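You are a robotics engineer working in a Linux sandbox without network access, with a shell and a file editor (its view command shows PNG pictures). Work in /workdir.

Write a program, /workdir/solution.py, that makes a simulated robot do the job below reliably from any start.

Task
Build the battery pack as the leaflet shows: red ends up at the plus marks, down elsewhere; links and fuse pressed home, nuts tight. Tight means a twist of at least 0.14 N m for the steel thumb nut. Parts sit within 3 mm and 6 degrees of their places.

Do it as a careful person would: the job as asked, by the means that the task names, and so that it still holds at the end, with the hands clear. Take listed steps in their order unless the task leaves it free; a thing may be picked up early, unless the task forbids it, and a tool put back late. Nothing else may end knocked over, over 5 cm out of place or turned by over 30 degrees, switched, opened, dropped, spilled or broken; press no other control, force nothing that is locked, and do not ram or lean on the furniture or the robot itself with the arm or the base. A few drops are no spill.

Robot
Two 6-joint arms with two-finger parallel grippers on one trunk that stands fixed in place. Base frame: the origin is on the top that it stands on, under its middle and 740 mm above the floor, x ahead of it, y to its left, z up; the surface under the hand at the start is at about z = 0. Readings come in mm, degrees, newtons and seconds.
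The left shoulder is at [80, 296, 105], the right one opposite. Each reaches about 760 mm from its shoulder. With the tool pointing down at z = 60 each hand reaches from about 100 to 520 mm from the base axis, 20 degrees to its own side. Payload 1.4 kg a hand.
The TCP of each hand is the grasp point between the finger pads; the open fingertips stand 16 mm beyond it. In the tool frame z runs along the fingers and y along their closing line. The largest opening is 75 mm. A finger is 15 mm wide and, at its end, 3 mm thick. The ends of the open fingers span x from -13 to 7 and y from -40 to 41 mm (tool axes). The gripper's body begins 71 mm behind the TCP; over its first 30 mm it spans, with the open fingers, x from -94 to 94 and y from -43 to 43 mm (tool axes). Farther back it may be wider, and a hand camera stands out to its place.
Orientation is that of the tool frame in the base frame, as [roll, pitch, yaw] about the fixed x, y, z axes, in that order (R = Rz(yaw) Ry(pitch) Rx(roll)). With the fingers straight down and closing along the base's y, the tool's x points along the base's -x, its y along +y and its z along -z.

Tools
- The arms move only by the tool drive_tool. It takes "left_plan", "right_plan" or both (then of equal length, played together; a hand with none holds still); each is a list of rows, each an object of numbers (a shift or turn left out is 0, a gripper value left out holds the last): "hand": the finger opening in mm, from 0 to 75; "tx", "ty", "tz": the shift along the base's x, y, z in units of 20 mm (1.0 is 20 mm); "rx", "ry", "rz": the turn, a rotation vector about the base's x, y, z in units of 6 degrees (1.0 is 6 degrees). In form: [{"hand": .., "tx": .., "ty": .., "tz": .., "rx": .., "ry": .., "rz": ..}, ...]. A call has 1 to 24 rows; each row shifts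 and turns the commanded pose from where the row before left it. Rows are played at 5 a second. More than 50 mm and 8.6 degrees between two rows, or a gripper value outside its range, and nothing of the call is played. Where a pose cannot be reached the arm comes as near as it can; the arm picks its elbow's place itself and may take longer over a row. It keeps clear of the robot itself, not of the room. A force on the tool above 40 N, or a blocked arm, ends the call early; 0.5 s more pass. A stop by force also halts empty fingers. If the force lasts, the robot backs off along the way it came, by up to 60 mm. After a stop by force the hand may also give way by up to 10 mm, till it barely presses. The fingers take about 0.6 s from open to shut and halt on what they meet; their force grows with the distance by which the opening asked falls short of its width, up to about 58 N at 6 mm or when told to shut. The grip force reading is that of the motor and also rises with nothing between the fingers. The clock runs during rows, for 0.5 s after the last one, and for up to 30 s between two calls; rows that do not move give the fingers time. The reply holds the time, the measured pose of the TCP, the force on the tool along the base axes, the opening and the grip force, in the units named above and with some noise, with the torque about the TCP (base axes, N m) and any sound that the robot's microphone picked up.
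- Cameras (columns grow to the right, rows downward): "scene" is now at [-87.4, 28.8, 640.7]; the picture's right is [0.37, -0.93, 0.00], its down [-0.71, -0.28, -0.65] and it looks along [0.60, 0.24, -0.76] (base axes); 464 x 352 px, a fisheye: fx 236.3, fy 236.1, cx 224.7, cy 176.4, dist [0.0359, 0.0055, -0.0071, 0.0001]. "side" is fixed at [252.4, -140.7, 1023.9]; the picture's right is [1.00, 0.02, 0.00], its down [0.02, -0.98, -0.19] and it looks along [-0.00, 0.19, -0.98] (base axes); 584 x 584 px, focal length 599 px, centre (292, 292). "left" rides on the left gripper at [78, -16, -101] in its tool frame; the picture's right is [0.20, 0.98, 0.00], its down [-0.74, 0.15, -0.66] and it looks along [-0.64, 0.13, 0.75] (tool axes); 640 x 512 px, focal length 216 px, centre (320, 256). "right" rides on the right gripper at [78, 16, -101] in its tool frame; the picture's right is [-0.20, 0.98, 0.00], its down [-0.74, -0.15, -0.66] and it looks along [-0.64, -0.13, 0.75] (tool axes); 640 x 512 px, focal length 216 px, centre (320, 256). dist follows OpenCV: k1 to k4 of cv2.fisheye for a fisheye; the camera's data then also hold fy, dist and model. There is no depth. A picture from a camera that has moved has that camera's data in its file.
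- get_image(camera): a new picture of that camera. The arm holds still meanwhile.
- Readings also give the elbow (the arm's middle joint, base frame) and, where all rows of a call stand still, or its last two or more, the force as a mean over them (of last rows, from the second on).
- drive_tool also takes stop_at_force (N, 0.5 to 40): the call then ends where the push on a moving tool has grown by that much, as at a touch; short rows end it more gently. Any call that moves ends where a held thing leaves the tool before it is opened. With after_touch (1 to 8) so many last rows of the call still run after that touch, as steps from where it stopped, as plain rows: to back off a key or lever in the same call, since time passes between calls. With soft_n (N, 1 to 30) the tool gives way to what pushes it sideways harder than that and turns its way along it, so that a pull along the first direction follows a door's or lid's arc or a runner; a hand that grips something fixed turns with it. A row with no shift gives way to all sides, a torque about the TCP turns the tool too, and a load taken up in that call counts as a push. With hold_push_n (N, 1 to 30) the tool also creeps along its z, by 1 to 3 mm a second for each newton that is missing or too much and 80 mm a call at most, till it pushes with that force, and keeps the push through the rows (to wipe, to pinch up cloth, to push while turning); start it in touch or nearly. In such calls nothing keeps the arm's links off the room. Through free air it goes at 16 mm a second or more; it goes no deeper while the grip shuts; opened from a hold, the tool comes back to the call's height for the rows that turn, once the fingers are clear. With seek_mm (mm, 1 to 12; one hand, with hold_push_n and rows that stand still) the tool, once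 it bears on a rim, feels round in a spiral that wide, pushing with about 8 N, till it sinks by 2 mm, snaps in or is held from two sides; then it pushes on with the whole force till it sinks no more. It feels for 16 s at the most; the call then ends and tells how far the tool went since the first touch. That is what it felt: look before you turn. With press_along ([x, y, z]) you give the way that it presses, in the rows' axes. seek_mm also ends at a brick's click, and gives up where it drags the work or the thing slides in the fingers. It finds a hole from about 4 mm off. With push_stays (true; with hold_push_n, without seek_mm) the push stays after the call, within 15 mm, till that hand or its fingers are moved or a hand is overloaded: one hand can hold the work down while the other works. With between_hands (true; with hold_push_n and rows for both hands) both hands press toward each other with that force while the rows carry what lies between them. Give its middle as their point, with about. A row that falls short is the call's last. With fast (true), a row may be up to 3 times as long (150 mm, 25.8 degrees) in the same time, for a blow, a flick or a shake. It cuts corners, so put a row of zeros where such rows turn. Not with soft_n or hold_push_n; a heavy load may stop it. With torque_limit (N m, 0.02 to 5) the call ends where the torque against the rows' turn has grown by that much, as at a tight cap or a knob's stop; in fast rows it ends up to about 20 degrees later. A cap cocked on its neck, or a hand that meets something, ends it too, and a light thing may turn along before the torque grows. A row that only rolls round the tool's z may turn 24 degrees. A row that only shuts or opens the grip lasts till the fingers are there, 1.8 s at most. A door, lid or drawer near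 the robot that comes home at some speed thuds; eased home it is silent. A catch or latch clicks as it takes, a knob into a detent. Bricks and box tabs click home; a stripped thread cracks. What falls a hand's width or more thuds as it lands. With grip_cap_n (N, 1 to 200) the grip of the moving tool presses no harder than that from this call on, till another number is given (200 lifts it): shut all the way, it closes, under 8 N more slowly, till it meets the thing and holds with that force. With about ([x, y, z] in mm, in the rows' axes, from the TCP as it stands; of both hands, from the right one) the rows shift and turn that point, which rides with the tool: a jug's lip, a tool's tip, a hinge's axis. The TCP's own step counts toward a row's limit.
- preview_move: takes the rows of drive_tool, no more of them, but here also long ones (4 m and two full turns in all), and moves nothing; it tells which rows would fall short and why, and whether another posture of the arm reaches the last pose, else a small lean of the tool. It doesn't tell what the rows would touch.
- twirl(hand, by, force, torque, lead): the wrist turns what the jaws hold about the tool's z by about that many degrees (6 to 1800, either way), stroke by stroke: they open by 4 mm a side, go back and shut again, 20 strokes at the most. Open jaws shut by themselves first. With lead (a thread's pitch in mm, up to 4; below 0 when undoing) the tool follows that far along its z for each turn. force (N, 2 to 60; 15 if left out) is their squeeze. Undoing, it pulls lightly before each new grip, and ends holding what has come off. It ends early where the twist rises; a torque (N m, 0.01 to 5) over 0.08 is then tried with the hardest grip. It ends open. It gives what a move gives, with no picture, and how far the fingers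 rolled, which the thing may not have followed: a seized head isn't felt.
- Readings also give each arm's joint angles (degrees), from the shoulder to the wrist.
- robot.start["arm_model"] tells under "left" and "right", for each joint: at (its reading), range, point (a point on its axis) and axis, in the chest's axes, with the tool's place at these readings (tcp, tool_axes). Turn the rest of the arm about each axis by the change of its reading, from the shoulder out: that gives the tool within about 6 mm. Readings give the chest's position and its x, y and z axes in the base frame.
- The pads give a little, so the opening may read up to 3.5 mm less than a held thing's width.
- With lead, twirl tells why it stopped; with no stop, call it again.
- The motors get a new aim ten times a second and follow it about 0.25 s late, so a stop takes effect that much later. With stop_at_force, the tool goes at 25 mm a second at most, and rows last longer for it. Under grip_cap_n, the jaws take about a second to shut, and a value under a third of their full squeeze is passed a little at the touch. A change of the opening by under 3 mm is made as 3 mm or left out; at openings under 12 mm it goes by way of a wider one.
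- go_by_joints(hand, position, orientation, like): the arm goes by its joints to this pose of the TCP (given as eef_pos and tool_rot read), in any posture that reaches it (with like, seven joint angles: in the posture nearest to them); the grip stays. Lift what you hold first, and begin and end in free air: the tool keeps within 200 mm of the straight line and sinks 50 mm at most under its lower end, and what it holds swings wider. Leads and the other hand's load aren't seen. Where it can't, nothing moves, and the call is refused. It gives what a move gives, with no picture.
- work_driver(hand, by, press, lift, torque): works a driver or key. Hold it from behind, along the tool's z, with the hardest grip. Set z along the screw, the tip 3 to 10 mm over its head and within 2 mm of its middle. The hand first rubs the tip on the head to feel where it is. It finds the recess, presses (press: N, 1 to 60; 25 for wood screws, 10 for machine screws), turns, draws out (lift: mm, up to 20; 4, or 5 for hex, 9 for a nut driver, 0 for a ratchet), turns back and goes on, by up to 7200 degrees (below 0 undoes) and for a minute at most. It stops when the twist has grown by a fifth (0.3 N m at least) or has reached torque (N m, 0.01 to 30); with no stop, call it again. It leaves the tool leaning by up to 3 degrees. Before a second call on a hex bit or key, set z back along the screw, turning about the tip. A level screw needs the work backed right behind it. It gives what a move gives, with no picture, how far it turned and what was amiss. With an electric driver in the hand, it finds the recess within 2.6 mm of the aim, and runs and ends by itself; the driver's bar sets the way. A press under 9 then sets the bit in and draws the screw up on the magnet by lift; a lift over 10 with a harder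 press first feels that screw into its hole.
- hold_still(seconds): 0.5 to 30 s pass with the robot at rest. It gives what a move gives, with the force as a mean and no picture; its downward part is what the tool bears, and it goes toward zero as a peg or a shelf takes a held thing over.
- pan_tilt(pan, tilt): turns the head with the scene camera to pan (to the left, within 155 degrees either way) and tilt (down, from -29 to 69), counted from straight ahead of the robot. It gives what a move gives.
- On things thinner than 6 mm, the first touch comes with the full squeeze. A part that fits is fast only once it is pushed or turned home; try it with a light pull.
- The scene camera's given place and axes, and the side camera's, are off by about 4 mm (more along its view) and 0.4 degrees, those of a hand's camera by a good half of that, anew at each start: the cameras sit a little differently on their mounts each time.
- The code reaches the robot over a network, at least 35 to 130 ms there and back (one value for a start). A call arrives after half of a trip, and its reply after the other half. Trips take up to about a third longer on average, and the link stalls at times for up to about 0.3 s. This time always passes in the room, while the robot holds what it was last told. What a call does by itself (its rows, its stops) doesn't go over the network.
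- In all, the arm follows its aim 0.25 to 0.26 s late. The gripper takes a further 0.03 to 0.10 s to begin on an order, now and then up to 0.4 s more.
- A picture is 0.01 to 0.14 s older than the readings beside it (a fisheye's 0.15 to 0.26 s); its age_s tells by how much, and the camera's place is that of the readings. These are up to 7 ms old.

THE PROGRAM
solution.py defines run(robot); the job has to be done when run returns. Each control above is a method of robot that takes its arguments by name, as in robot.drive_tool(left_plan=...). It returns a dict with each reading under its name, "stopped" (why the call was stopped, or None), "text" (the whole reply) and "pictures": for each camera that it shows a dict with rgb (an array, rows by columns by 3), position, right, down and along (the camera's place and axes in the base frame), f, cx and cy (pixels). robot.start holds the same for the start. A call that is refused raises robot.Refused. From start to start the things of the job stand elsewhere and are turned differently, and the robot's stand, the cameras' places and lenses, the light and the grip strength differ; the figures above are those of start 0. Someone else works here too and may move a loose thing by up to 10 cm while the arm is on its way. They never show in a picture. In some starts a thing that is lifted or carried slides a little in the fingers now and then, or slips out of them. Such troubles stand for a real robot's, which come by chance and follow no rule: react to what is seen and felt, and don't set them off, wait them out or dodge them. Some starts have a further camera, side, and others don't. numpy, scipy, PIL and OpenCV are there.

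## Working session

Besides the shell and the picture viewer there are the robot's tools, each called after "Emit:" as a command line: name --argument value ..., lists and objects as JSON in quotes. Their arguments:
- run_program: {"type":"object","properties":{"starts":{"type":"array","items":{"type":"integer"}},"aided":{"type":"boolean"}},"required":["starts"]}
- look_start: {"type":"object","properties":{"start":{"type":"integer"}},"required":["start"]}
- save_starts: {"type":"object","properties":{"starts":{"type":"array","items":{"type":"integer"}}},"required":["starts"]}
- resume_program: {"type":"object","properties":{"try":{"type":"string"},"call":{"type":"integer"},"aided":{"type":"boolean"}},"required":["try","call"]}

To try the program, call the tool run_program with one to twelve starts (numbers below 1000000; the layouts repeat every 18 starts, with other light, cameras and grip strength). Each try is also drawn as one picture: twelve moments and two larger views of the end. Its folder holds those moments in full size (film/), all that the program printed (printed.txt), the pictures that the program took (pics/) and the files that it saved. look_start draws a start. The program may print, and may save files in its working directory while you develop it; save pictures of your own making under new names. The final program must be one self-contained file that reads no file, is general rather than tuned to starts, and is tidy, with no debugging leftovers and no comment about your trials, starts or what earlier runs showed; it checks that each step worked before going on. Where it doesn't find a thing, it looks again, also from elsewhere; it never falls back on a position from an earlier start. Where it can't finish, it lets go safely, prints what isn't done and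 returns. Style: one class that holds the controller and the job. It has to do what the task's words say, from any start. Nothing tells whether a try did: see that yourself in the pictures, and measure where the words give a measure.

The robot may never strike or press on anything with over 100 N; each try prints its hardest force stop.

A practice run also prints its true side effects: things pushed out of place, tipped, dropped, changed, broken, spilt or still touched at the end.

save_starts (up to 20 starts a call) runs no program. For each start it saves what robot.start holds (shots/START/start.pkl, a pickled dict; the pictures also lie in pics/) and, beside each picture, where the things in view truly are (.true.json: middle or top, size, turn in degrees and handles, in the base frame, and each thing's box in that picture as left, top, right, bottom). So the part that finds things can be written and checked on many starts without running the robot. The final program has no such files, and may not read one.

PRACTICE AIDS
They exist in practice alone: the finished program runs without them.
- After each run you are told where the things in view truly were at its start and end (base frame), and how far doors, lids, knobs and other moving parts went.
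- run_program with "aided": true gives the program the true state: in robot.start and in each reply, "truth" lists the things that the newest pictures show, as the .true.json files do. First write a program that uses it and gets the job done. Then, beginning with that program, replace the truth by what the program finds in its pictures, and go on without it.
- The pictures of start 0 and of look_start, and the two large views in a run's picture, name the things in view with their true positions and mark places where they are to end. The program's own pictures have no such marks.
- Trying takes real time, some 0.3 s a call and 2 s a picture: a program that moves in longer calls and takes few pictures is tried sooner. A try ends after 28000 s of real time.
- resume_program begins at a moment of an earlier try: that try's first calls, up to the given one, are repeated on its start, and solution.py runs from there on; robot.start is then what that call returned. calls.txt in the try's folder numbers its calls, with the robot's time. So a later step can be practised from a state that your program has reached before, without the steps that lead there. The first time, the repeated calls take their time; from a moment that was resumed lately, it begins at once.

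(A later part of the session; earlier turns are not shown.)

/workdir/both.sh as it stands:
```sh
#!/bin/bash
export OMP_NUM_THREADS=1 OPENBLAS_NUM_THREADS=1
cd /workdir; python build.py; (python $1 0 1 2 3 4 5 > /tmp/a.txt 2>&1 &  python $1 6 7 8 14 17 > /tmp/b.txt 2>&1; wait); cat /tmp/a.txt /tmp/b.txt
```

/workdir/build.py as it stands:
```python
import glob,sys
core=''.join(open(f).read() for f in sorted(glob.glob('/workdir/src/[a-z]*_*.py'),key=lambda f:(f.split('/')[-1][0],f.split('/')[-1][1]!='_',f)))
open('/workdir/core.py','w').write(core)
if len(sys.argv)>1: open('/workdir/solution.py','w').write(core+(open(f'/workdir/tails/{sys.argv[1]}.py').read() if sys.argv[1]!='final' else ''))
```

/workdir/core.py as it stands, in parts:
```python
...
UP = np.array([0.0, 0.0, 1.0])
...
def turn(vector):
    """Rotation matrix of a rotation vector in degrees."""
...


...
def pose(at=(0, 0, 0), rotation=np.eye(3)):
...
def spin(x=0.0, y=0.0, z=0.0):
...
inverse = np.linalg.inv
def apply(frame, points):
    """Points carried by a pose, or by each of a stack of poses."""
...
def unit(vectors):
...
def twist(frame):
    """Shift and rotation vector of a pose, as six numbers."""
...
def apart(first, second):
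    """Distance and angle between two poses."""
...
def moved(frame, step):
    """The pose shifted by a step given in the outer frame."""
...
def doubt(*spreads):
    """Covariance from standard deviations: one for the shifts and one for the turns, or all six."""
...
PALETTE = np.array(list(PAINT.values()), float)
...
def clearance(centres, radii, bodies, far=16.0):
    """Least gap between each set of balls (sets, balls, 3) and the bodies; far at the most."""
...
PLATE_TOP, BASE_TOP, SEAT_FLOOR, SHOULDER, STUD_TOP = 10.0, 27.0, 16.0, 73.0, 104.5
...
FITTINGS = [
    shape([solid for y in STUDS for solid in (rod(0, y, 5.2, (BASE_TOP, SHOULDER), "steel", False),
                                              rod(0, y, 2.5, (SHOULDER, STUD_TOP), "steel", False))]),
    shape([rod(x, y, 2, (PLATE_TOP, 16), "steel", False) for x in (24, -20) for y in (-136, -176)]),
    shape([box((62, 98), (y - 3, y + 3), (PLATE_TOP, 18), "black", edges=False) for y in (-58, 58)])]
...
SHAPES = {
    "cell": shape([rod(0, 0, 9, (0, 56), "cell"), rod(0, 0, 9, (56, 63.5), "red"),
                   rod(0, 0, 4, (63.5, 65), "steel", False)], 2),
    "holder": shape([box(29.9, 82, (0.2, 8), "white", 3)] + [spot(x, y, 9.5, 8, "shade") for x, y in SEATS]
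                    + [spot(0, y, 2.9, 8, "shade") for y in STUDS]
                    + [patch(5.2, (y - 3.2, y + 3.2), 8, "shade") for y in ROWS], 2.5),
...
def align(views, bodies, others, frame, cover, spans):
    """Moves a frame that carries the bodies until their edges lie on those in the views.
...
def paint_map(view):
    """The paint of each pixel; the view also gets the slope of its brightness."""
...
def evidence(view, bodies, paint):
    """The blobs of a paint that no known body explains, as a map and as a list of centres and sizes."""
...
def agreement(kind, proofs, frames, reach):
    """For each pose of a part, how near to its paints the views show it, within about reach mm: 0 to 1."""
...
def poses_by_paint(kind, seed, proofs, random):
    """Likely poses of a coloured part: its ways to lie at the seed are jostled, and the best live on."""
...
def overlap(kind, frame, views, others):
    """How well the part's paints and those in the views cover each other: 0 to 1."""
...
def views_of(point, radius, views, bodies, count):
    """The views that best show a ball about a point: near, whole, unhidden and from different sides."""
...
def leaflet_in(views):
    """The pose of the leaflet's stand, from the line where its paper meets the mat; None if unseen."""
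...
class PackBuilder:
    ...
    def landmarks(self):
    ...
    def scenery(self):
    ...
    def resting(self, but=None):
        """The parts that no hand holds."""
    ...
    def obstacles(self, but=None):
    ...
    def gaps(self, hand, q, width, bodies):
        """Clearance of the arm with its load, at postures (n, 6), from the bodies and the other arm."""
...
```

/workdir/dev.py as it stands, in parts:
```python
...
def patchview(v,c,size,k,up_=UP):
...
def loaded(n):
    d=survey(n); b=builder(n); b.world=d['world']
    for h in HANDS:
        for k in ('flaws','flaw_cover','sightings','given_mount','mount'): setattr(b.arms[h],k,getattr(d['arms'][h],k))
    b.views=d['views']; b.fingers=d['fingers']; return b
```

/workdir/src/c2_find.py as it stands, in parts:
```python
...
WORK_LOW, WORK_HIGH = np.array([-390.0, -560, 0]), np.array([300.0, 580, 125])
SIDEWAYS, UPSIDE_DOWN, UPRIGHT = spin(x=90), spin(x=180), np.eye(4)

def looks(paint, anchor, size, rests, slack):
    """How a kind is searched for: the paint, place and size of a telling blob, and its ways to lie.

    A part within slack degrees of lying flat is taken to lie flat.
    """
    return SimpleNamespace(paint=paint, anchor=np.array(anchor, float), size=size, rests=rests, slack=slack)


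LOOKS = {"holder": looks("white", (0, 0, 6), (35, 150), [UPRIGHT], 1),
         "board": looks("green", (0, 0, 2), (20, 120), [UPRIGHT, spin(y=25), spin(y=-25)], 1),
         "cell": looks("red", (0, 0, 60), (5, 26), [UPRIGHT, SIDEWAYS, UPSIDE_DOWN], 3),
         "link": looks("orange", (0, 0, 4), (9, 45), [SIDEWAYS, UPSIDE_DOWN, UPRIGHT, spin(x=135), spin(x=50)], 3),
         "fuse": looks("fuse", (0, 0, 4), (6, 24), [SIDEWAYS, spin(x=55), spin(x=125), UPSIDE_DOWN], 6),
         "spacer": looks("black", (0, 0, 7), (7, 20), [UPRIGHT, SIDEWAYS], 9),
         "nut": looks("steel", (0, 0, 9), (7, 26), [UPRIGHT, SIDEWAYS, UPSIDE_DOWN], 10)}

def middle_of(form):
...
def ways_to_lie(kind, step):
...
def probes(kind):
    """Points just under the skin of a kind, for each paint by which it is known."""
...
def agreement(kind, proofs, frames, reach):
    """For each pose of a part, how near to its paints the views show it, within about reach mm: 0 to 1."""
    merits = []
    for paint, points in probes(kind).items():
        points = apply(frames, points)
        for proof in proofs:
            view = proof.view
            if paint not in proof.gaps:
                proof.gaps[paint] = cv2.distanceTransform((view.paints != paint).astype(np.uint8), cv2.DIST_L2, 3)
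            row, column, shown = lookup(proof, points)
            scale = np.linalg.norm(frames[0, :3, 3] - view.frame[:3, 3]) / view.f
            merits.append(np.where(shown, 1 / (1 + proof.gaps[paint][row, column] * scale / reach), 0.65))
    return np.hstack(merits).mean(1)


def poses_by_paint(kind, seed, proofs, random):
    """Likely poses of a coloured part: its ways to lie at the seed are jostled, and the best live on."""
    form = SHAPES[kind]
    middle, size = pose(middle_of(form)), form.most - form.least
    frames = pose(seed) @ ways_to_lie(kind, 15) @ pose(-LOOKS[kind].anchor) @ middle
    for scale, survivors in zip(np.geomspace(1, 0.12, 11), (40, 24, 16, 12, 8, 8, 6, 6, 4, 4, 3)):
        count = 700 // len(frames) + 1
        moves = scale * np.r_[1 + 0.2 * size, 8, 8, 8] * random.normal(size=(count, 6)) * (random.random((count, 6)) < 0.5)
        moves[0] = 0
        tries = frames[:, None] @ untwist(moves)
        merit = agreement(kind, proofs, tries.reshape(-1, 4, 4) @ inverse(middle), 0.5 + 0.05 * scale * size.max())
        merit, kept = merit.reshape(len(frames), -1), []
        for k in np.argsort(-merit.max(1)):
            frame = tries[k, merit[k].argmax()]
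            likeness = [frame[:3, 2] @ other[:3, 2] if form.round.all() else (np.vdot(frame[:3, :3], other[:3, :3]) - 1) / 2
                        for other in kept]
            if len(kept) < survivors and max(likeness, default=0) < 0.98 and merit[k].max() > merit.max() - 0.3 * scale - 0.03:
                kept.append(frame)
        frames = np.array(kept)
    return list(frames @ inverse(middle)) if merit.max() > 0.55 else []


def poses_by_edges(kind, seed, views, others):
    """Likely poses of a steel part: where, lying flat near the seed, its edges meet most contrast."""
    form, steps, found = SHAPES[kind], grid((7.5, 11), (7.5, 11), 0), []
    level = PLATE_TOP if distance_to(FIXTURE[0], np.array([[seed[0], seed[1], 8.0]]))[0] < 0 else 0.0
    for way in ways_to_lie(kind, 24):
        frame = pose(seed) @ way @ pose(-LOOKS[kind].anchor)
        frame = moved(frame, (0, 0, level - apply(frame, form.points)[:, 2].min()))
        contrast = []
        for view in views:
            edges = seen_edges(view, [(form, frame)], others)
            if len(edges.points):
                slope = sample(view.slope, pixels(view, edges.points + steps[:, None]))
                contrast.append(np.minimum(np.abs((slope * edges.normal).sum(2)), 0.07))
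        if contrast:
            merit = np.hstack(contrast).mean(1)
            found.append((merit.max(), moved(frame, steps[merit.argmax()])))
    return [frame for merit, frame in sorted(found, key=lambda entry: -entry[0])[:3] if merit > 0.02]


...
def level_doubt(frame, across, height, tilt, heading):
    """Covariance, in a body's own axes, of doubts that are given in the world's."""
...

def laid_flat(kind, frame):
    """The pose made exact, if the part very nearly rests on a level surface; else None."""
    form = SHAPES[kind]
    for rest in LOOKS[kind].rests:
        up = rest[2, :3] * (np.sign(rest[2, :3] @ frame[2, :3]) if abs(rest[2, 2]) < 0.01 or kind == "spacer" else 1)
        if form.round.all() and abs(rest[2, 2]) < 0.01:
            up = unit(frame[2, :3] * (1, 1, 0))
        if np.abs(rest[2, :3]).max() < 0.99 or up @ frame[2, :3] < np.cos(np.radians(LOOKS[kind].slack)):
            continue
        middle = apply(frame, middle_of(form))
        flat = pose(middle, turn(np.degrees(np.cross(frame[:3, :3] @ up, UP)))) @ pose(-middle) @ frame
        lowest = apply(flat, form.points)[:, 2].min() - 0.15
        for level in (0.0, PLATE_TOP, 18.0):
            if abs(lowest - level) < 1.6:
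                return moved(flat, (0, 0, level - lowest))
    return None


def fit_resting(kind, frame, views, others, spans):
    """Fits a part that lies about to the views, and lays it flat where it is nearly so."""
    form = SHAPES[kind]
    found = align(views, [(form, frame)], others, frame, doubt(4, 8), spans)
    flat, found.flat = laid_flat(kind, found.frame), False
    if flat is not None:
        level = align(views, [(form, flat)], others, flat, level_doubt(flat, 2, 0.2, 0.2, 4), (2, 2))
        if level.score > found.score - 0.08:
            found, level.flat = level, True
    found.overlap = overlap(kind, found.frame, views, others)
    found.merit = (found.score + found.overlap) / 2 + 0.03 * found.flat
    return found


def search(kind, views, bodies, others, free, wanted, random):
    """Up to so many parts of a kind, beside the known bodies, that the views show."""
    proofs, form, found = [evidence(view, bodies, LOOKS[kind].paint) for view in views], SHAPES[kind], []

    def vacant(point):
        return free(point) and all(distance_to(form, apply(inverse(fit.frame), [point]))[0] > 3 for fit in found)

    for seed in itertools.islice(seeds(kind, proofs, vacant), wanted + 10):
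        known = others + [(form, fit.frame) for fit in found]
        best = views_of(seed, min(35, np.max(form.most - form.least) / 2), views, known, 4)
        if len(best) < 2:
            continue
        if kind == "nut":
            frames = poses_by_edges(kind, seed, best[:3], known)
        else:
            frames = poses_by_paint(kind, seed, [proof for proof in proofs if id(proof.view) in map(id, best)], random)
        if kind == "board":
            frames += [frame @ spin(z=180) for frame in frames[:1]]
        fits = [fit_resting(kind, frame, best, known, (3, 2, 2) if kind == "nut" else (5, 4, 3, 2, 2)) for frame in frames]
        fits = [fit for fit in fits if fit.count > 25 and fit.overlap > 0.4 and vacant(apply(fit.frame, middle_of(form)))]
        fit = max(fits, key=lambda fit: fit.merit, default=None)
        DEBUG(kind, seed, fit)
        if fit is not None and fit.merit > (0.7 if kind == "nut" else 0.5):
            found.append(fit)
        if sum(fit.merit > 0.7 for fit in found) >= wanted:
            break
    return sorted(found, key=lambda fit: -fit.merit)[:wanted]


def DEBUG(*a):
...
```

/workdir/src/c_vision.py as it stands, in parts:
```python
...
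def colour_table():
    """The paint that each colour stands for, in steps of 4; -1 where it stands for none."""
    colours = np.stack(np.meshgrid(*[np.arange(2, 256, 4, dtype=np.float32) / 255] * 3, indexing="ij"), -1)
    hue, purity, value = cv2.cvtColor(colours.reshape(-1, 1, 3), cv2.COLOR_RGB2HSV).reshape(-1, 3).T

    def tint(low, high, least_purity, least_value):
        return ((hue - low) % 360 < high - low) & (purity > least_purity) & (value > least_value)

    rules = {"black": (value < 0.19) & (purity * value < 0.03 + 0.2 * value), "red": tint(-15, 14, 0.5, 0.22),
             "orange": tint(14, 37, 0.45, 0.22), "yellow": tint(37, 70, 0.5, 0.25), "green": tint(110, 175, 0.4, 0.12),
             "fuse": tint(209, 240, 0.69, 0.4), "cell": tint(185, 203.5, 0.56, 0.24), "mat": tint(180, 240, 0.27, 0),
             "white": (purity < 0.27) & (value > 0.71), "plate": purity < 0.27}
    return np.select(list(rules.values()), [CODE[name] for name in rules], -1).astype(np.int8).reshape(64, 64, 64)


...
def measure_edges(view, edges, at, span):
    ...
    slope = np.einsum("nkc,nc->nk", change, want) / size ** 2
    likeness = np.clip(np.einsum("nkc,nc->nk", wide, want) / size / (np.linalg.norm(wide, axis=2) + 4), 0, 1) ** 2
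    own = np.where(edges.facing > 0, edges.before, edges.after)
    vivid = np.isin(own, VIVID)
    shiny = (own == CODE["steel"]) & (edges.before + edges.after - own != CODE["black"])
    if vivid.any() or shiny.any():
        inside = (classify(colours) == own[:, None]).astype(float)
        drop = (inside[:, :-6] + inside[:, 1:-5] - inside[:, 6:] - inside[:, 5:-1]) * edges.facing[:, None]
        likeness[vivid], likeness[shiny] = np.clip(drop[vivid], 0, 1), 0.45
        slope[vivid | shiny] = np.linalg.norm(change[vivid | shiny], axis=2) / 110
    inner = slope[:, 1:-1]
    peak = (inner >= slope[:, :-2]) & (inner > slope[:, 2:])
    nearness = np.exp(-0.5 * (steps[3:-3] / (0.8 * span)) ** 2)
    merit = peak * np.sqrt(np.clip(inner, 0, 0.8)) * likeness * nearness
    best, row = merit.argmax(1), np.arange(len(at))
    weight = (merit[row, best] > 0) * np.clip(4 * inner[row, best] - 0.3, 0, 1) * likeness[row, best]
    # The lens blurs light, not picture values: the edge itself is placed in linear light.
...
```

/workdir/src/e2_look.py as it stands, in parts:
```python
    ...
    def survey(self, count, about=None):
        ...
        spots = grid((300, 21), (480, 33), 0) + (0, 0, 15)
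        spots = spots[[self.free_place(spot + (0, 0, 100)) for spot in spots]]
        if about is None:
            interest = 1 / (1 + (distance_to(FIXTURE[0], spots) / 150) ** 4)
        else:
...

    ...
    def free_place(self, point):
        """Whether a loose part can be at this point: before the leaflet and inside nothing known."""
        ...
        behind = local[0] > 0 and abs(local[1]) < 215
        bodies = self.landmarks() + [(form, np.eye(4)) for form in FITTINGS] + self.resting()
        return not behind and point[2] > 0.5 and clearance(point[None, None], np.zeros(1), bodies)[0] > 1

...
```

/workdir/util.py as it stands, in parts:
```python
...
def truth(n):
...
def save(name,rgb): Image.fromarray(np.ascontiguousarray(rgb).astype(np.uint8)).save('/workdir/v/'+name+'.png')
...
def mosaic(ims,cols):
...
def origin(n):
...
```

Emit:
run_program --starts '[12]'

```text
start 12: the program ran to its end; ended at 18 s after 15 calls; force stops 0; side effects: none; picture: runs/011_start12/film.png
truly, at the start (base frame, mm): light blue lithium cell middle [246.0, 202.0, 43.0], turned -46.0 degrees; light blue lithium cell middle [242.0, 44.0, 43.0], turned 83.0 degrees; light blue lithium cell middle [468.0, 178.0, 33.0], turned 167.0 degrees; light blue lithium cell middle [201.0, 71.0, 33.0], turned 135.0 degrees; light blue lithium cell middle [358.0, 167.0, 43.0], turned -90.0 degrees; light blue lithium cell middle [358.0, 123.0, 43.0], turned -90.0 degrees; light blue lithium cell middle [404.0, 167.0, 43.0], turned -90.0 degrees; light blue lithium cell middle [400.0, -173.0, 43.0], turned -178.0 degrees; white cell holder middle [253.0, -60.0, 22.0], turned -90.0 degrees; black spacer middle [461.0, 117.0, 7.0], turned -138.0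 degrees; black spacer middle [447.0, -187.0, 17.0], turned 97.0 degrees; protection board middle [439.0, 10.0, 24.0], turned -79.0 degrees; orange link middle [138.0, -170.0, 7.0], turned 114.0 degrees; orange link middle [309.0, -207.0, 17.0], turned 24.0 degrees; orange link middle [317.0, -346.0, 7.0], turned 83.0 degrees; orange link middle [303.0, -393.0, 7.0], turned -77.0 degrees
truly, at the end (base frame, mm): light blue lithium cell middle [246.0, 202.0, 43.0], turned -46.0 degrees; light blue lithium cell middle [242.0, 44.0, 43.0], turned 83.0 degrees; light blue lithium cell middle [468.0, 178.0, 33.0], turned 167.0 degrees; light blue lithium cell middle [201.0, 71.0, 33.0], turned 135.0 degrees; light blue lithium cell middle [358.0, 167.0, 43.0], turned -90.0 degrees; light blue lithium cell middle [358.0, 123.0, 43.0], turned -90.0 degrees; light blue lithium cell middle [404.0, 167.0, 43.0], turned -90.0 degrees; light blue lithium cell middle [400.0, -173.0, 43.0], turned -178.0 degrees; white cell holder middle [253.0, -60.0, 22.0], turned -90.0 degrees; black spacer middle [461.0, 117.0, 7.0], turned -138.0 degrees; black spacer middle [447.0, -187.0, 17.0], turned 97.0 degrees; protection board middle [439.0, 10.0, 24.0], turned -79.0 degrees; orange link middle [138.0, -170.0, 7.0], turned 114.0 degrees; orange link middle [309.0, -207.0, 17.0], turned 24.0 degrees; orange link middle [317.0, -346.0, 7.0], turned 83.0 degrees; orange link middle [303.0, -393.0, 7.0], turned -77.0 degrees
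calls 15 pics 3 sim 17 cpu 2 wait 15
```

```bash
cd /workdir && cat runs/011_start12/out.txt; sed -i 's/^SURVEYED=.*/SURVEYED=[0,1,2,3,4,5,6,7,8,14,17]/' dev.py; sed -i 's/python $1 0 1 2 3 5 6 /python $1 0 1 2 3 4 5 /; s/python $1 7 8 10 13 14 16/python $1 6 7 8 14 17/' both.sh; ./both.sh t9.py
```

```text
[ -1.74   0.91 103.85  72.43  89.7    0.06] [-0.4, -0.1, -1.1] [0.02, -0.01, 0.03] 2.8
[ -4.08  -2.66 105.29  71.57  89.81   0.12] [3.4, 0.3, 1.2] [0.0, 0.02, -0.08] 3.7
[ -6.24  -5.96 107.16  72.5   89.98  -0.14] [-0.7, -2.1, -3.5] [0.05, 0.08, -0.01] 4.5
[ -8.57  -9.71 107.57  70.54  89.87  -0.16] [2.1, 0.0, 3.3] [0.03, 0.11, 0.0] 5.3
[-10.82 -13.57 109.19  69.77  89.84  -0.22] [2.0, -0.2, 1.7] [0.03, 0.0, -0.05] 6.1
[-13.15 -17.4  110.71  68.99  89.95  -0.14] [1.8, -0.1, 0.9] [-0.02, 0.05, 0.01] 7.0
[-15.35 -20.95 112.12  68.33  89.91  -0.23] [2.5, -0.5, 2.1] [0.03, 0.07, -0.01] 7.8
[-17.55 -24.88 113.61  67.37  89.96  -0.32] [1.8, -0.1, 1.1] [-0.04, 0.03, -0.01] 8.6
[-0.78 -0.46  0.29  2.4   0.93  3.19 -0.66  0.06  0.17 -0.45 -0.05 -0.24  0.   -0.12 -0.22 -0.27 -0.01  0.    7.49  1.93  3.16  0.68  0.13  0.01  0.37 -0.33 -1.12 -0.04 -0.1  -0.02]
0 9s ce!! /84 (58,148,42)/50t14 | ho /95 | li /85f90 /79f90 /77f90 /76f90 | sp /82 /76 | bo /84t4 | nu (-10,139,17)/93 (35,-207,17)/87 | fu!! 
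1 9s ce!! /84 /75 /73 /73 | ho /92 | li /85t80 /85t89 /81f90 /77t92 | sp /84 /83 | bo /84 | nu (-17,-228,17)/91 (106,-192,17)/87 | fu!! 
2 10s ce!! /67 | ho /94 | li /82f90 (-141,-309,2)/65t13 (46,-323,6)/58f90 /53f90 | sp /76 /69t10 | bo /85 | nu /89 (121,-143,9)/72f90 | fu!! 
3 9s ce!! /81 /54 | ho /87 | li /83f90 /79t85 3.8/73t90 /67f90 | sp /86 /77 | bo /76t31 | nu (58,-168,17)/77 (126,-186,6)/75 | fu!! 
4 13s ce!! /66f90 /56f90 | ho /95 | li /85t90 (-143,-254,17)/84t163 /81f90 (-1,-293,1)/60t12 | sp /83 (-239,-255,112)/52t87 | bo /85 | nu (69,-211,17)/89 (-258,-200,7)/72f180 | fu!! 
5 12s ce!! /77 /70 | ho!!  | li /71t93 2.8/70t90 /69f90 (-49,-290,1)/55t5 | sp /85 /77 | bo /78 | nu (120,-132,7)/78 (133,74,7)/77 | fu!! 
6 13s ce!! /81 /62f90 /55f90 /52f90 | ho /86 | li!! /86f90 /76f90 /75f90 | sp /89 /88 | bo /71t19 | nu (38,-123,17)/84 (127,64,7)/81 | fu!! 
7 10s ce!! /76 /67 /64 | ho /91 | li /81f90 /80f90 /80t94 /73f90 | sp 1.7/54t20 2.4/52t23 | bo /82 | nu (-11,-111,17)/89 (66,-175,17)/75 | fu!! 
8 11s ce!! /83 /78 /54f90 | ho /93 | li /83f90 /81f90 /76f90 /75f90 | sp /82 /78f90 | bo /90 | nu!!  | fu (58,-234,12)/58t58
14 8s ce!! /82 /78 /69f90 (-126,314,8)/56f90 | ho /93 | li /88f90 /79f90 /79t83 /77f90 | sp /88 /84 | bo /80 | nu (57,-195,17)/84 /82 | fu!! 
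17 10s ce!! /81 /80 /79 /77 /69 | ho /96 | li /77f90 /76f90 1.3/74f90 /62t176 | sp /80 /79 | bo /85t3 | nu (25,-134,17)/90 (12,-175,17)/87 | fu!! 
```

```bash
cd /workdir && K=cell,fuse python t9.py 2 | cut -c1-150; cat > t16.py <<'EOF'
from dev import *
n=2; b=loaded(n); b.leaflet=leaflet_in(b.views); kind='cell'
bodies=b.landmarks()[:1]+b.landmarks()[2:]; oth=b.landmarks()+b.scenery()
proofs=[evidence(v,bodies,'red') for v in b.views]
for t in truth(n)[:3]:
    if 'cell' not in t['name'] or 'holder' in t['name']: continue
    c=np.array(t['centre'])-origin(n); F=pose(c-(0,0,32.5)); seed=c+(0,0,27.5)
    best=views_of(seed,32,b.views,oth,4); P=[p for p in proofs if id(p.view) in map(id,best)]
    fr=poses_by_paint(kind,seed,P,b.random)
    print(c,agreement(kind,P,np.array([F]+fr),1.0)*100,[twist(inverse(F)@f)[[0,1,2]].round() for f in fr],[round(f[2,2],2) for f in fr],[round(overlap(kind,f,best,oth),2) for f in [F]+fr])
EOF
python t16.py
```

```text
   cell [-119.  142.   68.] None
   cell [-127.  226.   68.] None
   cell [ 92. 211.  70.] None
   cell [ 32. 285.  56.] None
   cell [ 27. 127.  66.] [ 26. 132.  10.] e0.55 o0.74 n347 tilt0
   cell [131. 166.  64.] None
   cell [-131.  277.   58.] None
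   cell [138. 200.  58.] None
   cell [-146.  275.   52.] None
   cell [ 87. 236.  90.] None
   fuse [ -22. -287.    4.] [ -25. -281.    7.] e0.17 o0.41 n165 tilt157
2 10s ce!! /67 | ho /94 | li /82f90 (-141,-309,2)/65t13 (46,-323,6)/58f90 /53f90 | sp /76 /69t10 | bo /85 | nu /89 (121,-143,9)/72f90 | fu!! 
[-138.  276.   33.] [43.9 63.2 61.3] [array([ 12., -53.,  39.]), array([  9., -53.,  25.])] [np.float64(-0.16), np.float64(0.25)] [np.float64(0.62), np.float64(0.26), np.float64(0.27)]
[ 29. 289.  33.] [43.5] [] [] [np.float64(0.7)]
[-127.  228.   43.] [37.6 57.4 52.6] [array([-7., 50., 23.]), array([ 8., 49., 41.])] [np.float64(0.16), np.float64(-0.17)] [np.float64(0.65), np.float64(0.17), np.float64(0.18)]
```

```bash
cd /workdir && cat > t13.py <<'EOF'
from dev import *
import copy
ims=[]
for n,c,r in ((2,(-138,276,33),50),(3,(-121,168,43),50),(2,(-19,-281,6),20),(1,(-63,-180,14),20)):
    b=loaded(n); oth=b.landmarks()+b.scenery()
    for v in (views_of(np.array(c,float),min(r,35),b.views,oth,3)+[b.views[0]]*3)[:3]:
        ims.append(patchview(v,c,r,100/r))
        w=copy.copy(v); p=paint_map(v); w.image=(np.vstack([PALETTE,[255,0,255]])[p]*v.gain).astype(np.float32); ims.append(patchview(w,c,r,100/r)); print(v.gain*100,v.sure,end=' ')
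    print()
save('a',mosaic(ims,6))
EOF
python t13.py
```

```text
[147.  128.6 118.3] True [105.9 103.7  99.1] True [111.1 109.3 105. ] True 
[95.7 91.7 95.4] True [95.8 92.4 91.7] True [76.7 78.1 78.1] True 
[132.4 117.7 106.9] True [174.2 156.5 143.4] True [141.4 126.6 116.7] True 
[93.8 90.7 86.5] True [101.1  97.   93.9] True [94.5 93.  89. ] True 
```

View /workdir/v/a.png

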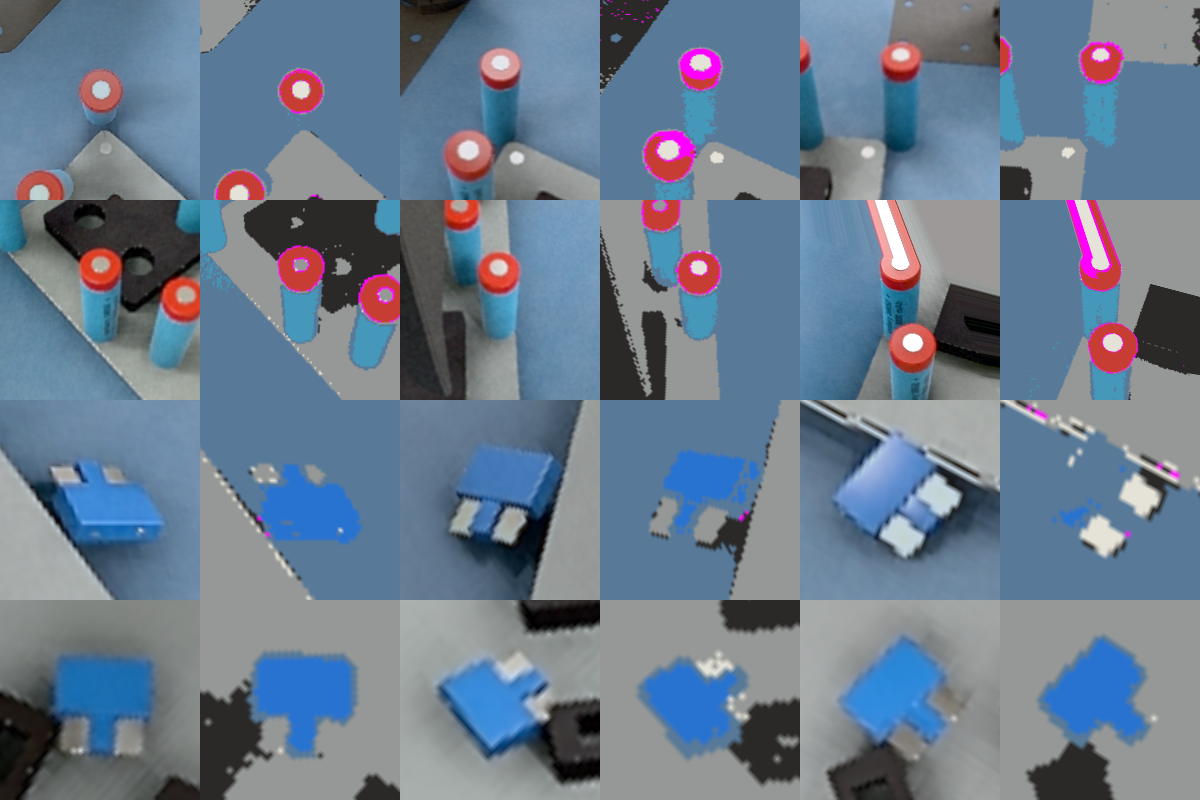

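```bash
cd /workdir && python - <<'EOF'
s=open('src/c_vision.py').read()
s=s.replace('"red": tint(-15, 14, 0.5, 0.22)','"red": tint(-15, 14, 0.35, 0.24)').replace('tint(14, 37, 0.45, 0.22)','tint(14, 37, 0.42, 0.26)')
s=s.replace('''"fuse": tint(209, 240, 0.69, 0.4), "cell": tint(185, 203.5, 0.56, 0.24), "mat": tint(180, 240, 0.27, 0),
             "white"''','''"fuse": tint(209, 240, 0.69, 0.4) | tint(214, 240, 0.45, 0.58), "cell": tint(185, 203.5, 0.56, 0.24),
             "mat": tint(180, 240, 0.27, 0), "white"''')
s=s.replace("likeness[vivid], likeness[shiny] = np.clip(drop[vivid], 0, 1), 0.45","likeness[vivid], likeness[shiny] = np.clip(drop[vivid], 0.6 * likeness[vivid] ** 2, 1), 0.45")
open('src/c_vision.py','w').write(s)
s=open('src/c2_find.py').read()
s=s.replace('''                proof.gaps[paint] = cv2.distanceTransform((view.paints != paint).astype(np.uint8), cv2.DIST_L2, 3)''',
'''                alike = np.isin(view.paints, list(probes(kind)) if paint == SHAPES[kind].paint[0] else paint)
                proof.gaps[paint] = cv2.distanceTransform((~alike).astype(np.uint8), cv2.DIST_L2, 3)''')
s=s.replace('''        fits = [fit for fit in fits if fit.count > 25 and fit.overlap > 0.4 and vacant(apply(fit.frame, middle_of(form)))]
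''','''        fits = [fit for fit in fits if fit.count > 25 and fit.overlap > 0.33 and vacant(apply(fit.frame, middle_of(form)))
                and -3 < clearance(apply(fit.frame, form.points)[None], np.zeros(len(form.points)), known)[0] < 5]
''').replace('fit.merit > (0.7 if kind == "nut" else 0.5)','fit.merit > {"nut": 0.66, "spacer": 0.55}.get(kind, 0.45)')
open('src/c2_find.py','w').write(s)
s=open('src/e2_look.py').read()
s=s.replace('''        bodies = self.landmarks() + [(form, np.eye(4)) for form in FITTINGS] + self.resting()
        return not behind and point[2] > 0.5 and clearance(point[None, None], np.zeros(1), bodies)[0] > 1''','''        return not behind and clearance(point[None, None], np.zeros(1), self.obstacles())[0] > 0.8''')
s=s.replace('''        spots = spots[[self.free_place(spot + (0, 0, 100)) for spot in spots]]''','''        spots = spots[[self.free_place(spot + (0, 0, 110)) for spot in spots]]''')
open('src/e2_look.py','w').write(s)
s=open('dev.py').read()
s=s.replace("b.views=d['views']; b.fingers","b.surveyed=True; b.views=d['views']; b.fingers")
open('dev.py','w').write(s)
EOF
./both.sh t9.py
```

```text
0 14s ce /93 /90 /89 /80 /79f90 /78 /77 /77f90 | ho!!  | li /85f90 /79f90 /78f90 /77f90 | sp /82 /76 | bo /84t4 | nu (-10,139,17)/93 (35,-207,17)/87 | fu!! 
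1 15s ce /89 /85 /82 /80 /78 /77 /76 (-20,141,42)/51t11 | ho!!  | li /86t80 /85t89 /82f90 /78t93 | sp /84 /83 | bo /84 | nu (-17,-228,17)/91 (106,-192,17)/87 | fu (-61,-179,13)/51t175
2 16s ce /84 /78 /78 /75 /75 /74 /70 /65 | ho!!  | li /78t94 /72f90 (46,-323,6)/60f90 (-141,-309,10)/49t167 | sp /77 /76 | bo /85 | nu /89 (121,-143,9)/72f90 | fu (-20,-279,10)/52t136
3 16s ce!! /92 /86 /79 /79 /74 /70 (-7,115,43)/68t10 | ho!!  | li /85f90 /83f90 /79t85 (-122,-377,3)/65t88 | sp /85 /72t10 | bo /78t31 | nu (58,-168,17)/77 (126,-186,6)/75 | fu (-122,-166,15)/53t166
4 17s ce /88 /83 /81 /80 /79 /78 /78f90 /67f90 | ho!!  | li /89t84 /87t90 /82f90 /60f180 | sp!! /83f180 | bo /85 | nu (69,-211,17)/89 (122,-174,9)/75f90 | fu (-26,-331,8)/50t163
5 16s ce!! /82 /78 /75 /75 /74 /73 | ho!!  | li /77f90 /74f90 /73f90 /59t174 | sp /85 /77 | bo /79 | nu (120,-132,7)/78 (133,74,7)/77 | fu (-218,-100,6)/50t178
6 13s ce /86 /82 /80 /75 /73f90 /69f90 /68f90 (107,219,47)/65t5 | ho!!  | li /86f90 /79f90 /76f90 2.3/49t75 | sp /89 /88 | bo /76t19 | nu (38,-123,17)/84 (127,64,7)/81 | fu (-189,-112,3)/74t91
7 16s ce /90 /85 /84 /83 /82 /80 /78 /72 | ho!!  | li /83f90 /82f90 /80f90 /77f90 | sp!! /69 | bo /82 | nu (-11,-111,17)/89 (66,-175,17)/75 | fu!! 
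8 19s ce /87 /87 /80 /78 /71 /67f90 1.7/66t3 /63 | ho!!  | li /84f90 /80f90 /79f90 /74f90 | sp /83 /78f90 | bo /90 | nu!! (127,-36,7)/68 | fu (58,-234,14)/53t172
14 13s ce /86 /84 /83 /82 /79 /79t80 /78f90 (-126,314,9)/69f90 | ho!!  | li /86t86 /81f90 /80t83 /79f90 | sp /87 /84 | bo /82 | nu (57,-195,17)/84 /82 | fu (-113,-167,16)/55t162
17 20s ce /92 /88 /86 /86 /83 /83 /81 /79 | ho!!  | li /79f90 /77f90 1.3/74f90 /69f180 | sp /80 (89,51,13)/68t93 | bo /85t3 | nu (25,-134,17)/90 (12,-175,17)/87 | fu!! 
```

```bash
cd /workdir && python - <<'EOF'
s=open('src/c2_find.py').read()
a=s.index('def poses_by_paint'); b=s.index('def poses_by_edges')
s=s[:a]+'''def set_down(form, frame, count=1):
    """The pose raised or lowered so that the part stands on the nearest levels of the workplace."""
    lowest = apply(frame, form.points)[:, 2].min() - 0.15
    return [moved(frame, (0, 0, level - lowest)) for level in sorted(LEVELS, key=lambda level: abs(level - lowest))[:count]]


def poses_by_paint(kind, seed, proofs, flat, random):
    """Likely poses of a coloured part: its ways to lie at the seed are jostled, and the best live on."""
    form = SHAPES[kind]
    middle, size = pose(middle_of(form)), np.max(form.most - form.least)
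    frames = pose(seed) @ ways_to_lie(kind, 15) @ pose(-LOOKS[kind].anchor)
    if flat:
        frames = np.array([low for frame in frames if np.abs(frame[2, :3]).max() > 0.99 for low in set_down(form, frame, 2)])
    frames = frames @ middle
    spread = np.array([2 + 0.15 * size, 2 + 0.15 * size, 0, 0, 0, 8] if flat else [2 + 0.1 * size] * 2 + [3, 8, 8, 8])
    for scale, survivors in zip(np.geomspace(1, 0.1, 9), (30, 18, 12, 8, 6, 6, 4, 3, 2)):
        count = 600 // len(frames) + 1
        moves = scale * spread * random.normal(size=(count, 6)) * (random.random((count, 6)) < 0.6)
        moves[0] = 0
        tries = np.repeat(frames[:, None], count, 1)
        tries[..., :3, :3] = Rotation.from_rotvec(moves[:, 3:], degrees=True).as_matrix() @ tries[..., :3, :3]
        tries[..., :3, 3] += moves[:, :3]
        merit = agreement(kind, proofs, tries.reshape(-1, 4, 4) @ inverse(middle), 0.5 + 0.05 * scale * size)
        merit, kept = merit.reshape(len(frames), -1), []
        for k in np.argsort(-merit.max(1)):
            frame = tries[k, merit[k].argmax()]
            alike = [abs(frame[2, 3] - other[2, 3]) < 3.5 and apart(frame, other)[1] < 12 for other in kept]
            if len(kept) < survivors and not any(alike) and merit[k].max() > merit.max() - 0.3 * scale - 0.04:
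                kept.append(frame)
        frames = np.array(kept)
    return list(frames @ inverse(middle)) if merit.max() > 0.5 else []


'''+s[b:]
s=s.replace('''        frame = pose(seed) @ way @ pose(-LOOKS[kind].anchor)
        frame = moved(frame, (0, 0, level - apply(frame, form.points)[:, 2].min()))
''','''        frame = set_down(form, pose((seed[0], seed[1], level + 8)) @ way @ pose(-LOOKS[kind].anchor))[0]
''')
a=s.index('def laid_flat'); b=s.index('def search(')
s=s[:a]+'''def laid_flat(kind, frame):
    """The pose made level, if the part is near to resting on a level surface; else None."""
    form = SHAPES[kind]
    for rest in LOOKS[kind].rests:
        up = rest[2, :3] * (np.sign(rest[2, :3] @ frame[2, :3]) if abs(rest[2, 2]) < 0.01 or kind == "spacer" else 1)
        if form.round.all() and abs(rest[2, 2]) < 0.01:
            up = unit(frame[2, :3] * (1, 1, 0))
        if np.abs(rest[2, :3]).max() > 0.99 and up @ frame[2, :3] > np.cos(np.radians(LOOKS[kind].slack)):
            middle, lean = apply(frame, middle_of(form)), np.cross(frame[:3, :3] @ up, UP)
            level = pose(middle, turn(unit(lean) * np.degrees(np.arcsin(np.linalg.norm(lean))))) @ pose(-middle) @ frame
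            flat = set_down(form, level)[0]
            return flat if apart(flat, level)[0] < 5 else None
    return None


def fit_resting(kind, frame, views, others, spans, flat):
    """Fits a part that lies about to the views: flat on a level, or else in any pose."""
    form = SHAPES[kind]
    cover = level_doubt(frame, 4, 0.15, 0.15, 8) if flat else doubt(4, 8)
    found = align(views, [(form, frame)], others, frame, cover, spans)
    found.flat, found.overlap = flat, overlap(kind, found.frame, views, others)
    found.merit = (found.score + found.overlap) / 2 + 0.03 * flat
    return found


def best_fit(kind, frames, views, others, spans, allowed):
    """The best of the fits from these poses, each also tried flat; None if there is none."""
    form, fits = SHAPES[kind], []
    for frame in frames:
        fits.append(fit_resting(kind, frame, views, others, spans, False))
        flat = laid_flat(kind, frame if np.abs(frame[2, :3]).max() > 0.9999 else fits[-1].frame)
        if flat is not None:
            fits.append(fit_resting(kind, flat, views, others, spans[1:], True))
    fits = [fit for fit in fits if fit.count > 25 and fit.overlap > 0.33 and allowed(apply(fit.frame, middle_of(form)))
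            and -2.5 < clearance(apply(fit.frame, form.points)[None], np.zeros(len(form.points)), others)[0] < 9]
    return max(fits, key=lambda fit: fit.merit, default=None)


'''+s[b:]
a=s.index('        if kind == "nut":\n            frames = poses_by_edges'); b=s.index('        DEBUG(kind')
s=s[:a]+'''        near, fit = [proof for proof in proofs if id(proof.view) in map(id, best)], None
        if kind == "nut":
            fit = best_fit(kind, poses_by_edges(kind, seed, best[:3], known), best, known, (3, 2, 2), vacant)
        for flat in (True, False):
            if kind != "nut" and (fit is None or fit.merit < 0.8):
                frames = poses_by_paint(kind, seed, near, flat, random)
                frames += [frame @ spin(z=180) for frame in frames[:1] if kind == "board"]
                other = best_fit(kind, frames, best, known, (5, 4, 3, 2, 2), vacant)
                fit = other if fit is None or other is not None and other.merit > fit.merit else fit
'''+s[b:]
s=s.replace("SIDEWAYS, UPSIDE_DOWN, UPRIGHT = spin","LEVELS = (0.0, PLATE_TOP, 18.0, 22.0)\nSIDEWAYS, UPSIDE_DOWN, UPRIGHT = spin")
s=s.replace("[UPRIGHT], 1)","[UPRIGHT], 8)").replace("spin(y=-25)], 1)","spin(y=-25)], 8)").replace("UPSIDE_DOWN], 3)","UPSIDE_DOWN], 15)").replace("spin(x=50)], 3)","spin(x=50)], 15)").replace("UPSIDE_DOWN], 6)","UPSIDE_DOWN], 20)").replace("SIDEWAYS], 9)","SIDEWAYS], 25)").replace("UPSIDE_DOWN], 10)","UPSIDE_DOWN], 20)")
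s=s.replace("    A part within slack degrees of lying flat is taken to lie flat.","    A part that seems within slack degrees of lying flat is also tried flat.")
open('src/c2_find.py','w').write(s)
EOF
./both.sh t9.py
```

```text
0 14s ce /90t0 /90 /89 /80 /79f90 /78 /77f90 /77 | ho /95 | li /85f90 /78f90 /78f90 /77t91 | sp /82 /76 | bo /84t4 | nu (-10,139,17)/93 (35,-207,17)/87 | fu!! 
1 14s ce /89 /84 /84 /80 /78 /77 /76 /66 | ho /92 | li /86t80 /85t89 /82f90 /78t93 | sp /84 /83 | bo /83 | nu (-17,-228,17)/91 (106,-192,17)/87 | fu (-63,-180,12)/86f90
2 20s ce /84 /77 /77 /75 /75 /75 /70 /65 | ho /94 | li /82f90 /72f90 /72f90 (-143,-305,6)/63f90 | sp /77 /76 | bo /85 | nu /89 (121,-143,9)/73f90 | fu (-22,-279,8)/49t170
3 13s ce /90 /89t0 /87 /79 /78 /74 /74 /70 | ho /87 | li /85f90 /83f90 /83f90 3.7/72t89 | sp /86t4 /76 | bo /80t31 | nu (58,-168,17)/77 (126,-186,7)/75 | fu (-123,-169,12)/86f90
4 18s ce /88 /83 /80 /80 /79 /78f90 /78 /67f90 | ho /95 | li /82f90 3.8/81t17 (-149,-173,8)/81t19 /61t174 | sp /82 /62 | bo /85 | nu (69,-211,17)/89 (122,-174,9)/75f90 | fu (-25,-330,9)/46f180
5 19s ce /82 /78 /75 /75 /73 /73 /72 /64t0 | ho /72t0 | li /78f90 /75f90 /73f90 /60f180 | sp /85 /77 | bo /79 | nu (120,-132,7)/78 (133,74,7)/77 | fu (-214,-101,2)/80f90
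6 18s ce!! /86 /85 /80 /79t0 /75 /69f90 /68f90 | ho /86 | li /86f90 /79f90 /77f90 /55f90 | sp /88 /87 | bo /76t19 | nu (38,-123,17)/84 (127,64,7)/81 | fu (-189,-112,2)/76t91
7 19s ce /87t0 /82 /82t0 /81t0 /80t0 /80 /78 /72 | ho /88t0 | li /83f90 /82f90 /80f90 /77f90 | sp!! /69 | bo /82 | nu (-11,-111,17)/89 (66,-175,17)/75 | fu!! 
8 20s ce /87 /87 /80 /79 /71 /68f90 /67 /63 | ho /93 | li /84f90 /80f90 /78f90 /74f90 | sp /82 /79f90 | bo /90 | nu!! (127,-36,7)/68 | fu (58,-233,12)/80f90
14 12s ce /86 /84 /83 /82 /79t80 /79 /78f90 (-126,314,9)/69f90 | ho /93 | li /89f90 /81f90 /80t83 /79f90 | sp /87 /84 | bo /82 | nu (57,-195,17)/84 /82 | fu (-113,-164,12)/82f90
17 15s ce /92 /88 /87 /83 /83t0 /82 /80 /79 | ho /96 | li /79f90 /77f90 1.3/74f90 /69f180 | sp /80 /79 | bo /85t3 | nu (25,-134,17)/90 (12,-175,17)/87 | fu (-50,-175,12)/86f90
```

```bash
cd /workdir && (K=fuse python t9.py 0 2 4; K=fuse,spacer python t9.py 7; K=nut python t9.py 8; K=cell python t9.py 6) | grep -v '|' | cut -c1-90; sed -i 's/^for n,c,r in .*/for n,c,r in ((0,(-120,-110,10),25),(4,(-25,-330,6),20),(8,(79,105,17),22),(7,(122,-200,7),20),(7,(131,-15,7),20)):/' t13.py; python t13.py >/dev/null
```

```text
   fuse [-116. -115.   12.] None
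   fuse [ -24. -280.    8.] [ -23. -279.   10.] e0.38 o0.61 n195 tilt170
   fuse [ -24. -331.    8.] [ -26. -330.   11.] e0.31 o0.56 n247 tilt179
   fuse [-137. -151.   10.] [-134. -151.   11.] e0.20 o0.48 n234 tilt153
   spacer [-187. -179.   90.] [-188. -197.   90.] e0.05 o0.66 n124 tilt81
   spacer [-261.  123.   46.] None
   spacer [-270.   74.  108.] None
   spacer [ 122. -200.   10.] [ 122. -200.    0.] e0.85 o0.48 n200 tilt0
   spacer [131. -15.  10.] [138. -19.   6.] e0.64 o0.35 n208 tilt90
   spacer [-58.  59.  16.] [-48.  57.  19.] e0.28 o0.36 n148 tilt84
   spacer [-56.  -6.  20.] [-57.   6.  10.] e0.28 o0.46 n145 tilt0
   spacer [-56.   3.  18.] [-57.   3.  23.] e0.40 o0.43 n128 tilt89
   spacer [-57. -60.  16.] [-42. -59.  24.] e0.17 o0.44 n111 tilt90
   spacer [ -5. 250.  12.] None
   spacer [ 27. 251.  16.] None
   spacer [-92.  86.  18.] [-87.  86.  15.] e0.24 o0.46 n48 tilt90
   nut [176.  55.  30.] None
   nut [-104.   88.   14.] None
   nut [-88.  87.  14.] None
   nut [127. -37.  14.] [128. -37.   0.] e0.80 o0.51 n349 tilt0
   nut [183. 165.  14.] None
   nut [32. 97. 18.] None
   nut [100. 259.  12.] [ 85. 256.  20.] e0.19 o0.80 n279 tilt90
   nut [ 84. -89.  14.] None
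   nut [ 11. 134.  18.] None
   nut [50. 61. 24.] [57. 62. 20.] e0.29 o0.57 n232 tilt89
   nut [ 53. -67.  18.] [ 50. -56.  18.] e0.39 o0.53 n183 tilt94
   nut [ 89. 122.  14.] [ 85. 105.  20.] e0.31 o0.72 n303 tilt89
   cell [-82. 115.  68.] [-83. 114.  10.] e0.71 o0.73 n412 tilt0
   cell [ 12. 228.  70.] [ 12. 227.  10.] e0.86 o0.82 n364 tilt0
   cell [-114.  242.   66.] [-113.  244.   10.] e0.78 o0.77 n440 tilt0
   cell [ 99. 167.  72.] [100. 164.  10.] e0.82 o0.78 n402 tilt0
   cell [ -1. 339.  18.] [  0. 283.   9.] e0.37 o0.47 n482 tilt90
   cell [106. 221.  74.] [109. 218.  10.] e0.84 o0.81 n284 tilt0
   cell [-200.  176.   16.] [-139.  175.    9.] e0.71 o0.62 n473 tilt90
   cell [179. 115.  16.] [116. 112.   9.] e0.65 o0.66 n455 tilt89
```

View /workdir/v/a.png

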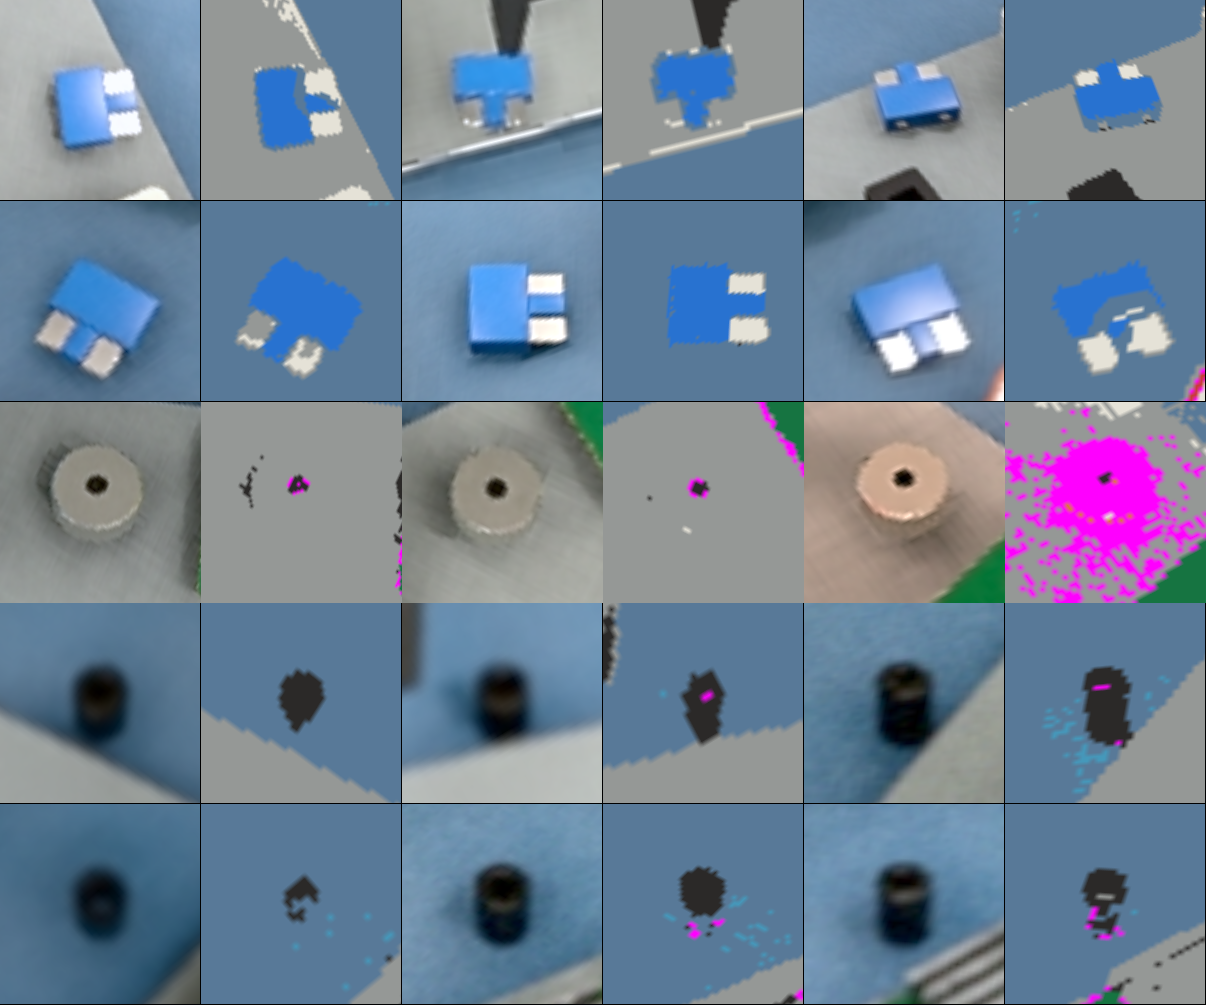

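```bash
cd /workdir && cat > t16.py <<'EOF'
from dev import *
for n,seed in ((4,(-24,-331,8)),(0,(-116,-115,12))):
    b=loaded(n); b.leaflet=leaflet_in(b.views); kind='fuse'; seed=np.array(seed,float)
    bodies=b.landmarks()[:1]+b.landmarks()[2:]; oth=b.landmarks()+b.scenery()
    proofs=[evidence(v,bodies,'fuse') for v in b.views]
    best=views_of(seed,9,b.views,oth,4); P=[p for p in proofs if id(p.view) in map(id,best)]
    for flat in (True,False):
        fr=poses_by_paint(kind,seed,P,flat,b.random)
        for f in fr:
            g=fit_resting(kind,f,best,oth,(5,4,3,2,2),flat)
            print(flat,f[:3,3],f[:3,2],agreement(kind,P,f[None],.6)*100,'->',g.frame[:3,3],g.frame[:3,2],'%.2f %.2f'%(g.score,g.overlap),[v.sure for v in best])
EOF
python t16.py
```

```text
True [ -25.5 -328.8   11.2] [ 0.  0. -1.] [89.5] -> [ -24.8 -328.2   11.2] [ 0. -0. -1.] 0.27 0.52 [np.True_, np.True_, np.True_, np.True_]
True [ -24.4 -329.8   11.2] [-0. -0. -1.] [89.1] -> [ -25.1 -327.6   11.3] [ 0. -0. -1.] 0.30 0.50 [np.True_, np.True_, np.True_, np.True_]
False [ -24.6 -330.6    9.2] [-0.3  0.1 -1. ] [94.8] -> [ -24.  -331.2   10.1] [-0.3  0.1 -1. ] 0.34 0.58 [np.True_, np.True_, np.True_, np.True_]
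False [ -25.6 -328.9    9.8] [-0.1 -0.3 -0.9] [94.3] -> [ -26.7 -330.7    9.3] [ 0.  -0.2 -1. ] 0.43 0.60 [np.True_, np.True_, np.True_, np.True_]
True [-114.2 -115.9   11.2] [-0. -0. -1.] [76.1] -> [-116.  -115.6   11.2] [ 0. -0. -1.] 0.23 0.40 [np.True_, np.True_, np.True_, np.True_]
True [-114.2 -116.6   11.2] [-0. -0. -1.] [75.4] -> [-115.1 -114.6   11.2] [ 0.  0. -1.] 0.25 0.42 [np.True_, np.True_, np.True_, np.True_]
False [-114.3 -116.2    9.8] [-0.2 -0.3 -0.9] [79.8] -> [-116.2 -117.7   10.1] [-0.2 -0.3 -0.9] 0.28 0.32 [np.True_, np.True_, np.True_, np.True_]
False [-114.6 -115.9    9.7] [ 0.1 -0.  -1. ] [78.6] -> [-113.8 -116.     9. ] [ 0.1  0.1 -1. ] 0.41 0.31 [np.True_, np.True_, np.True_, np.True_]
```

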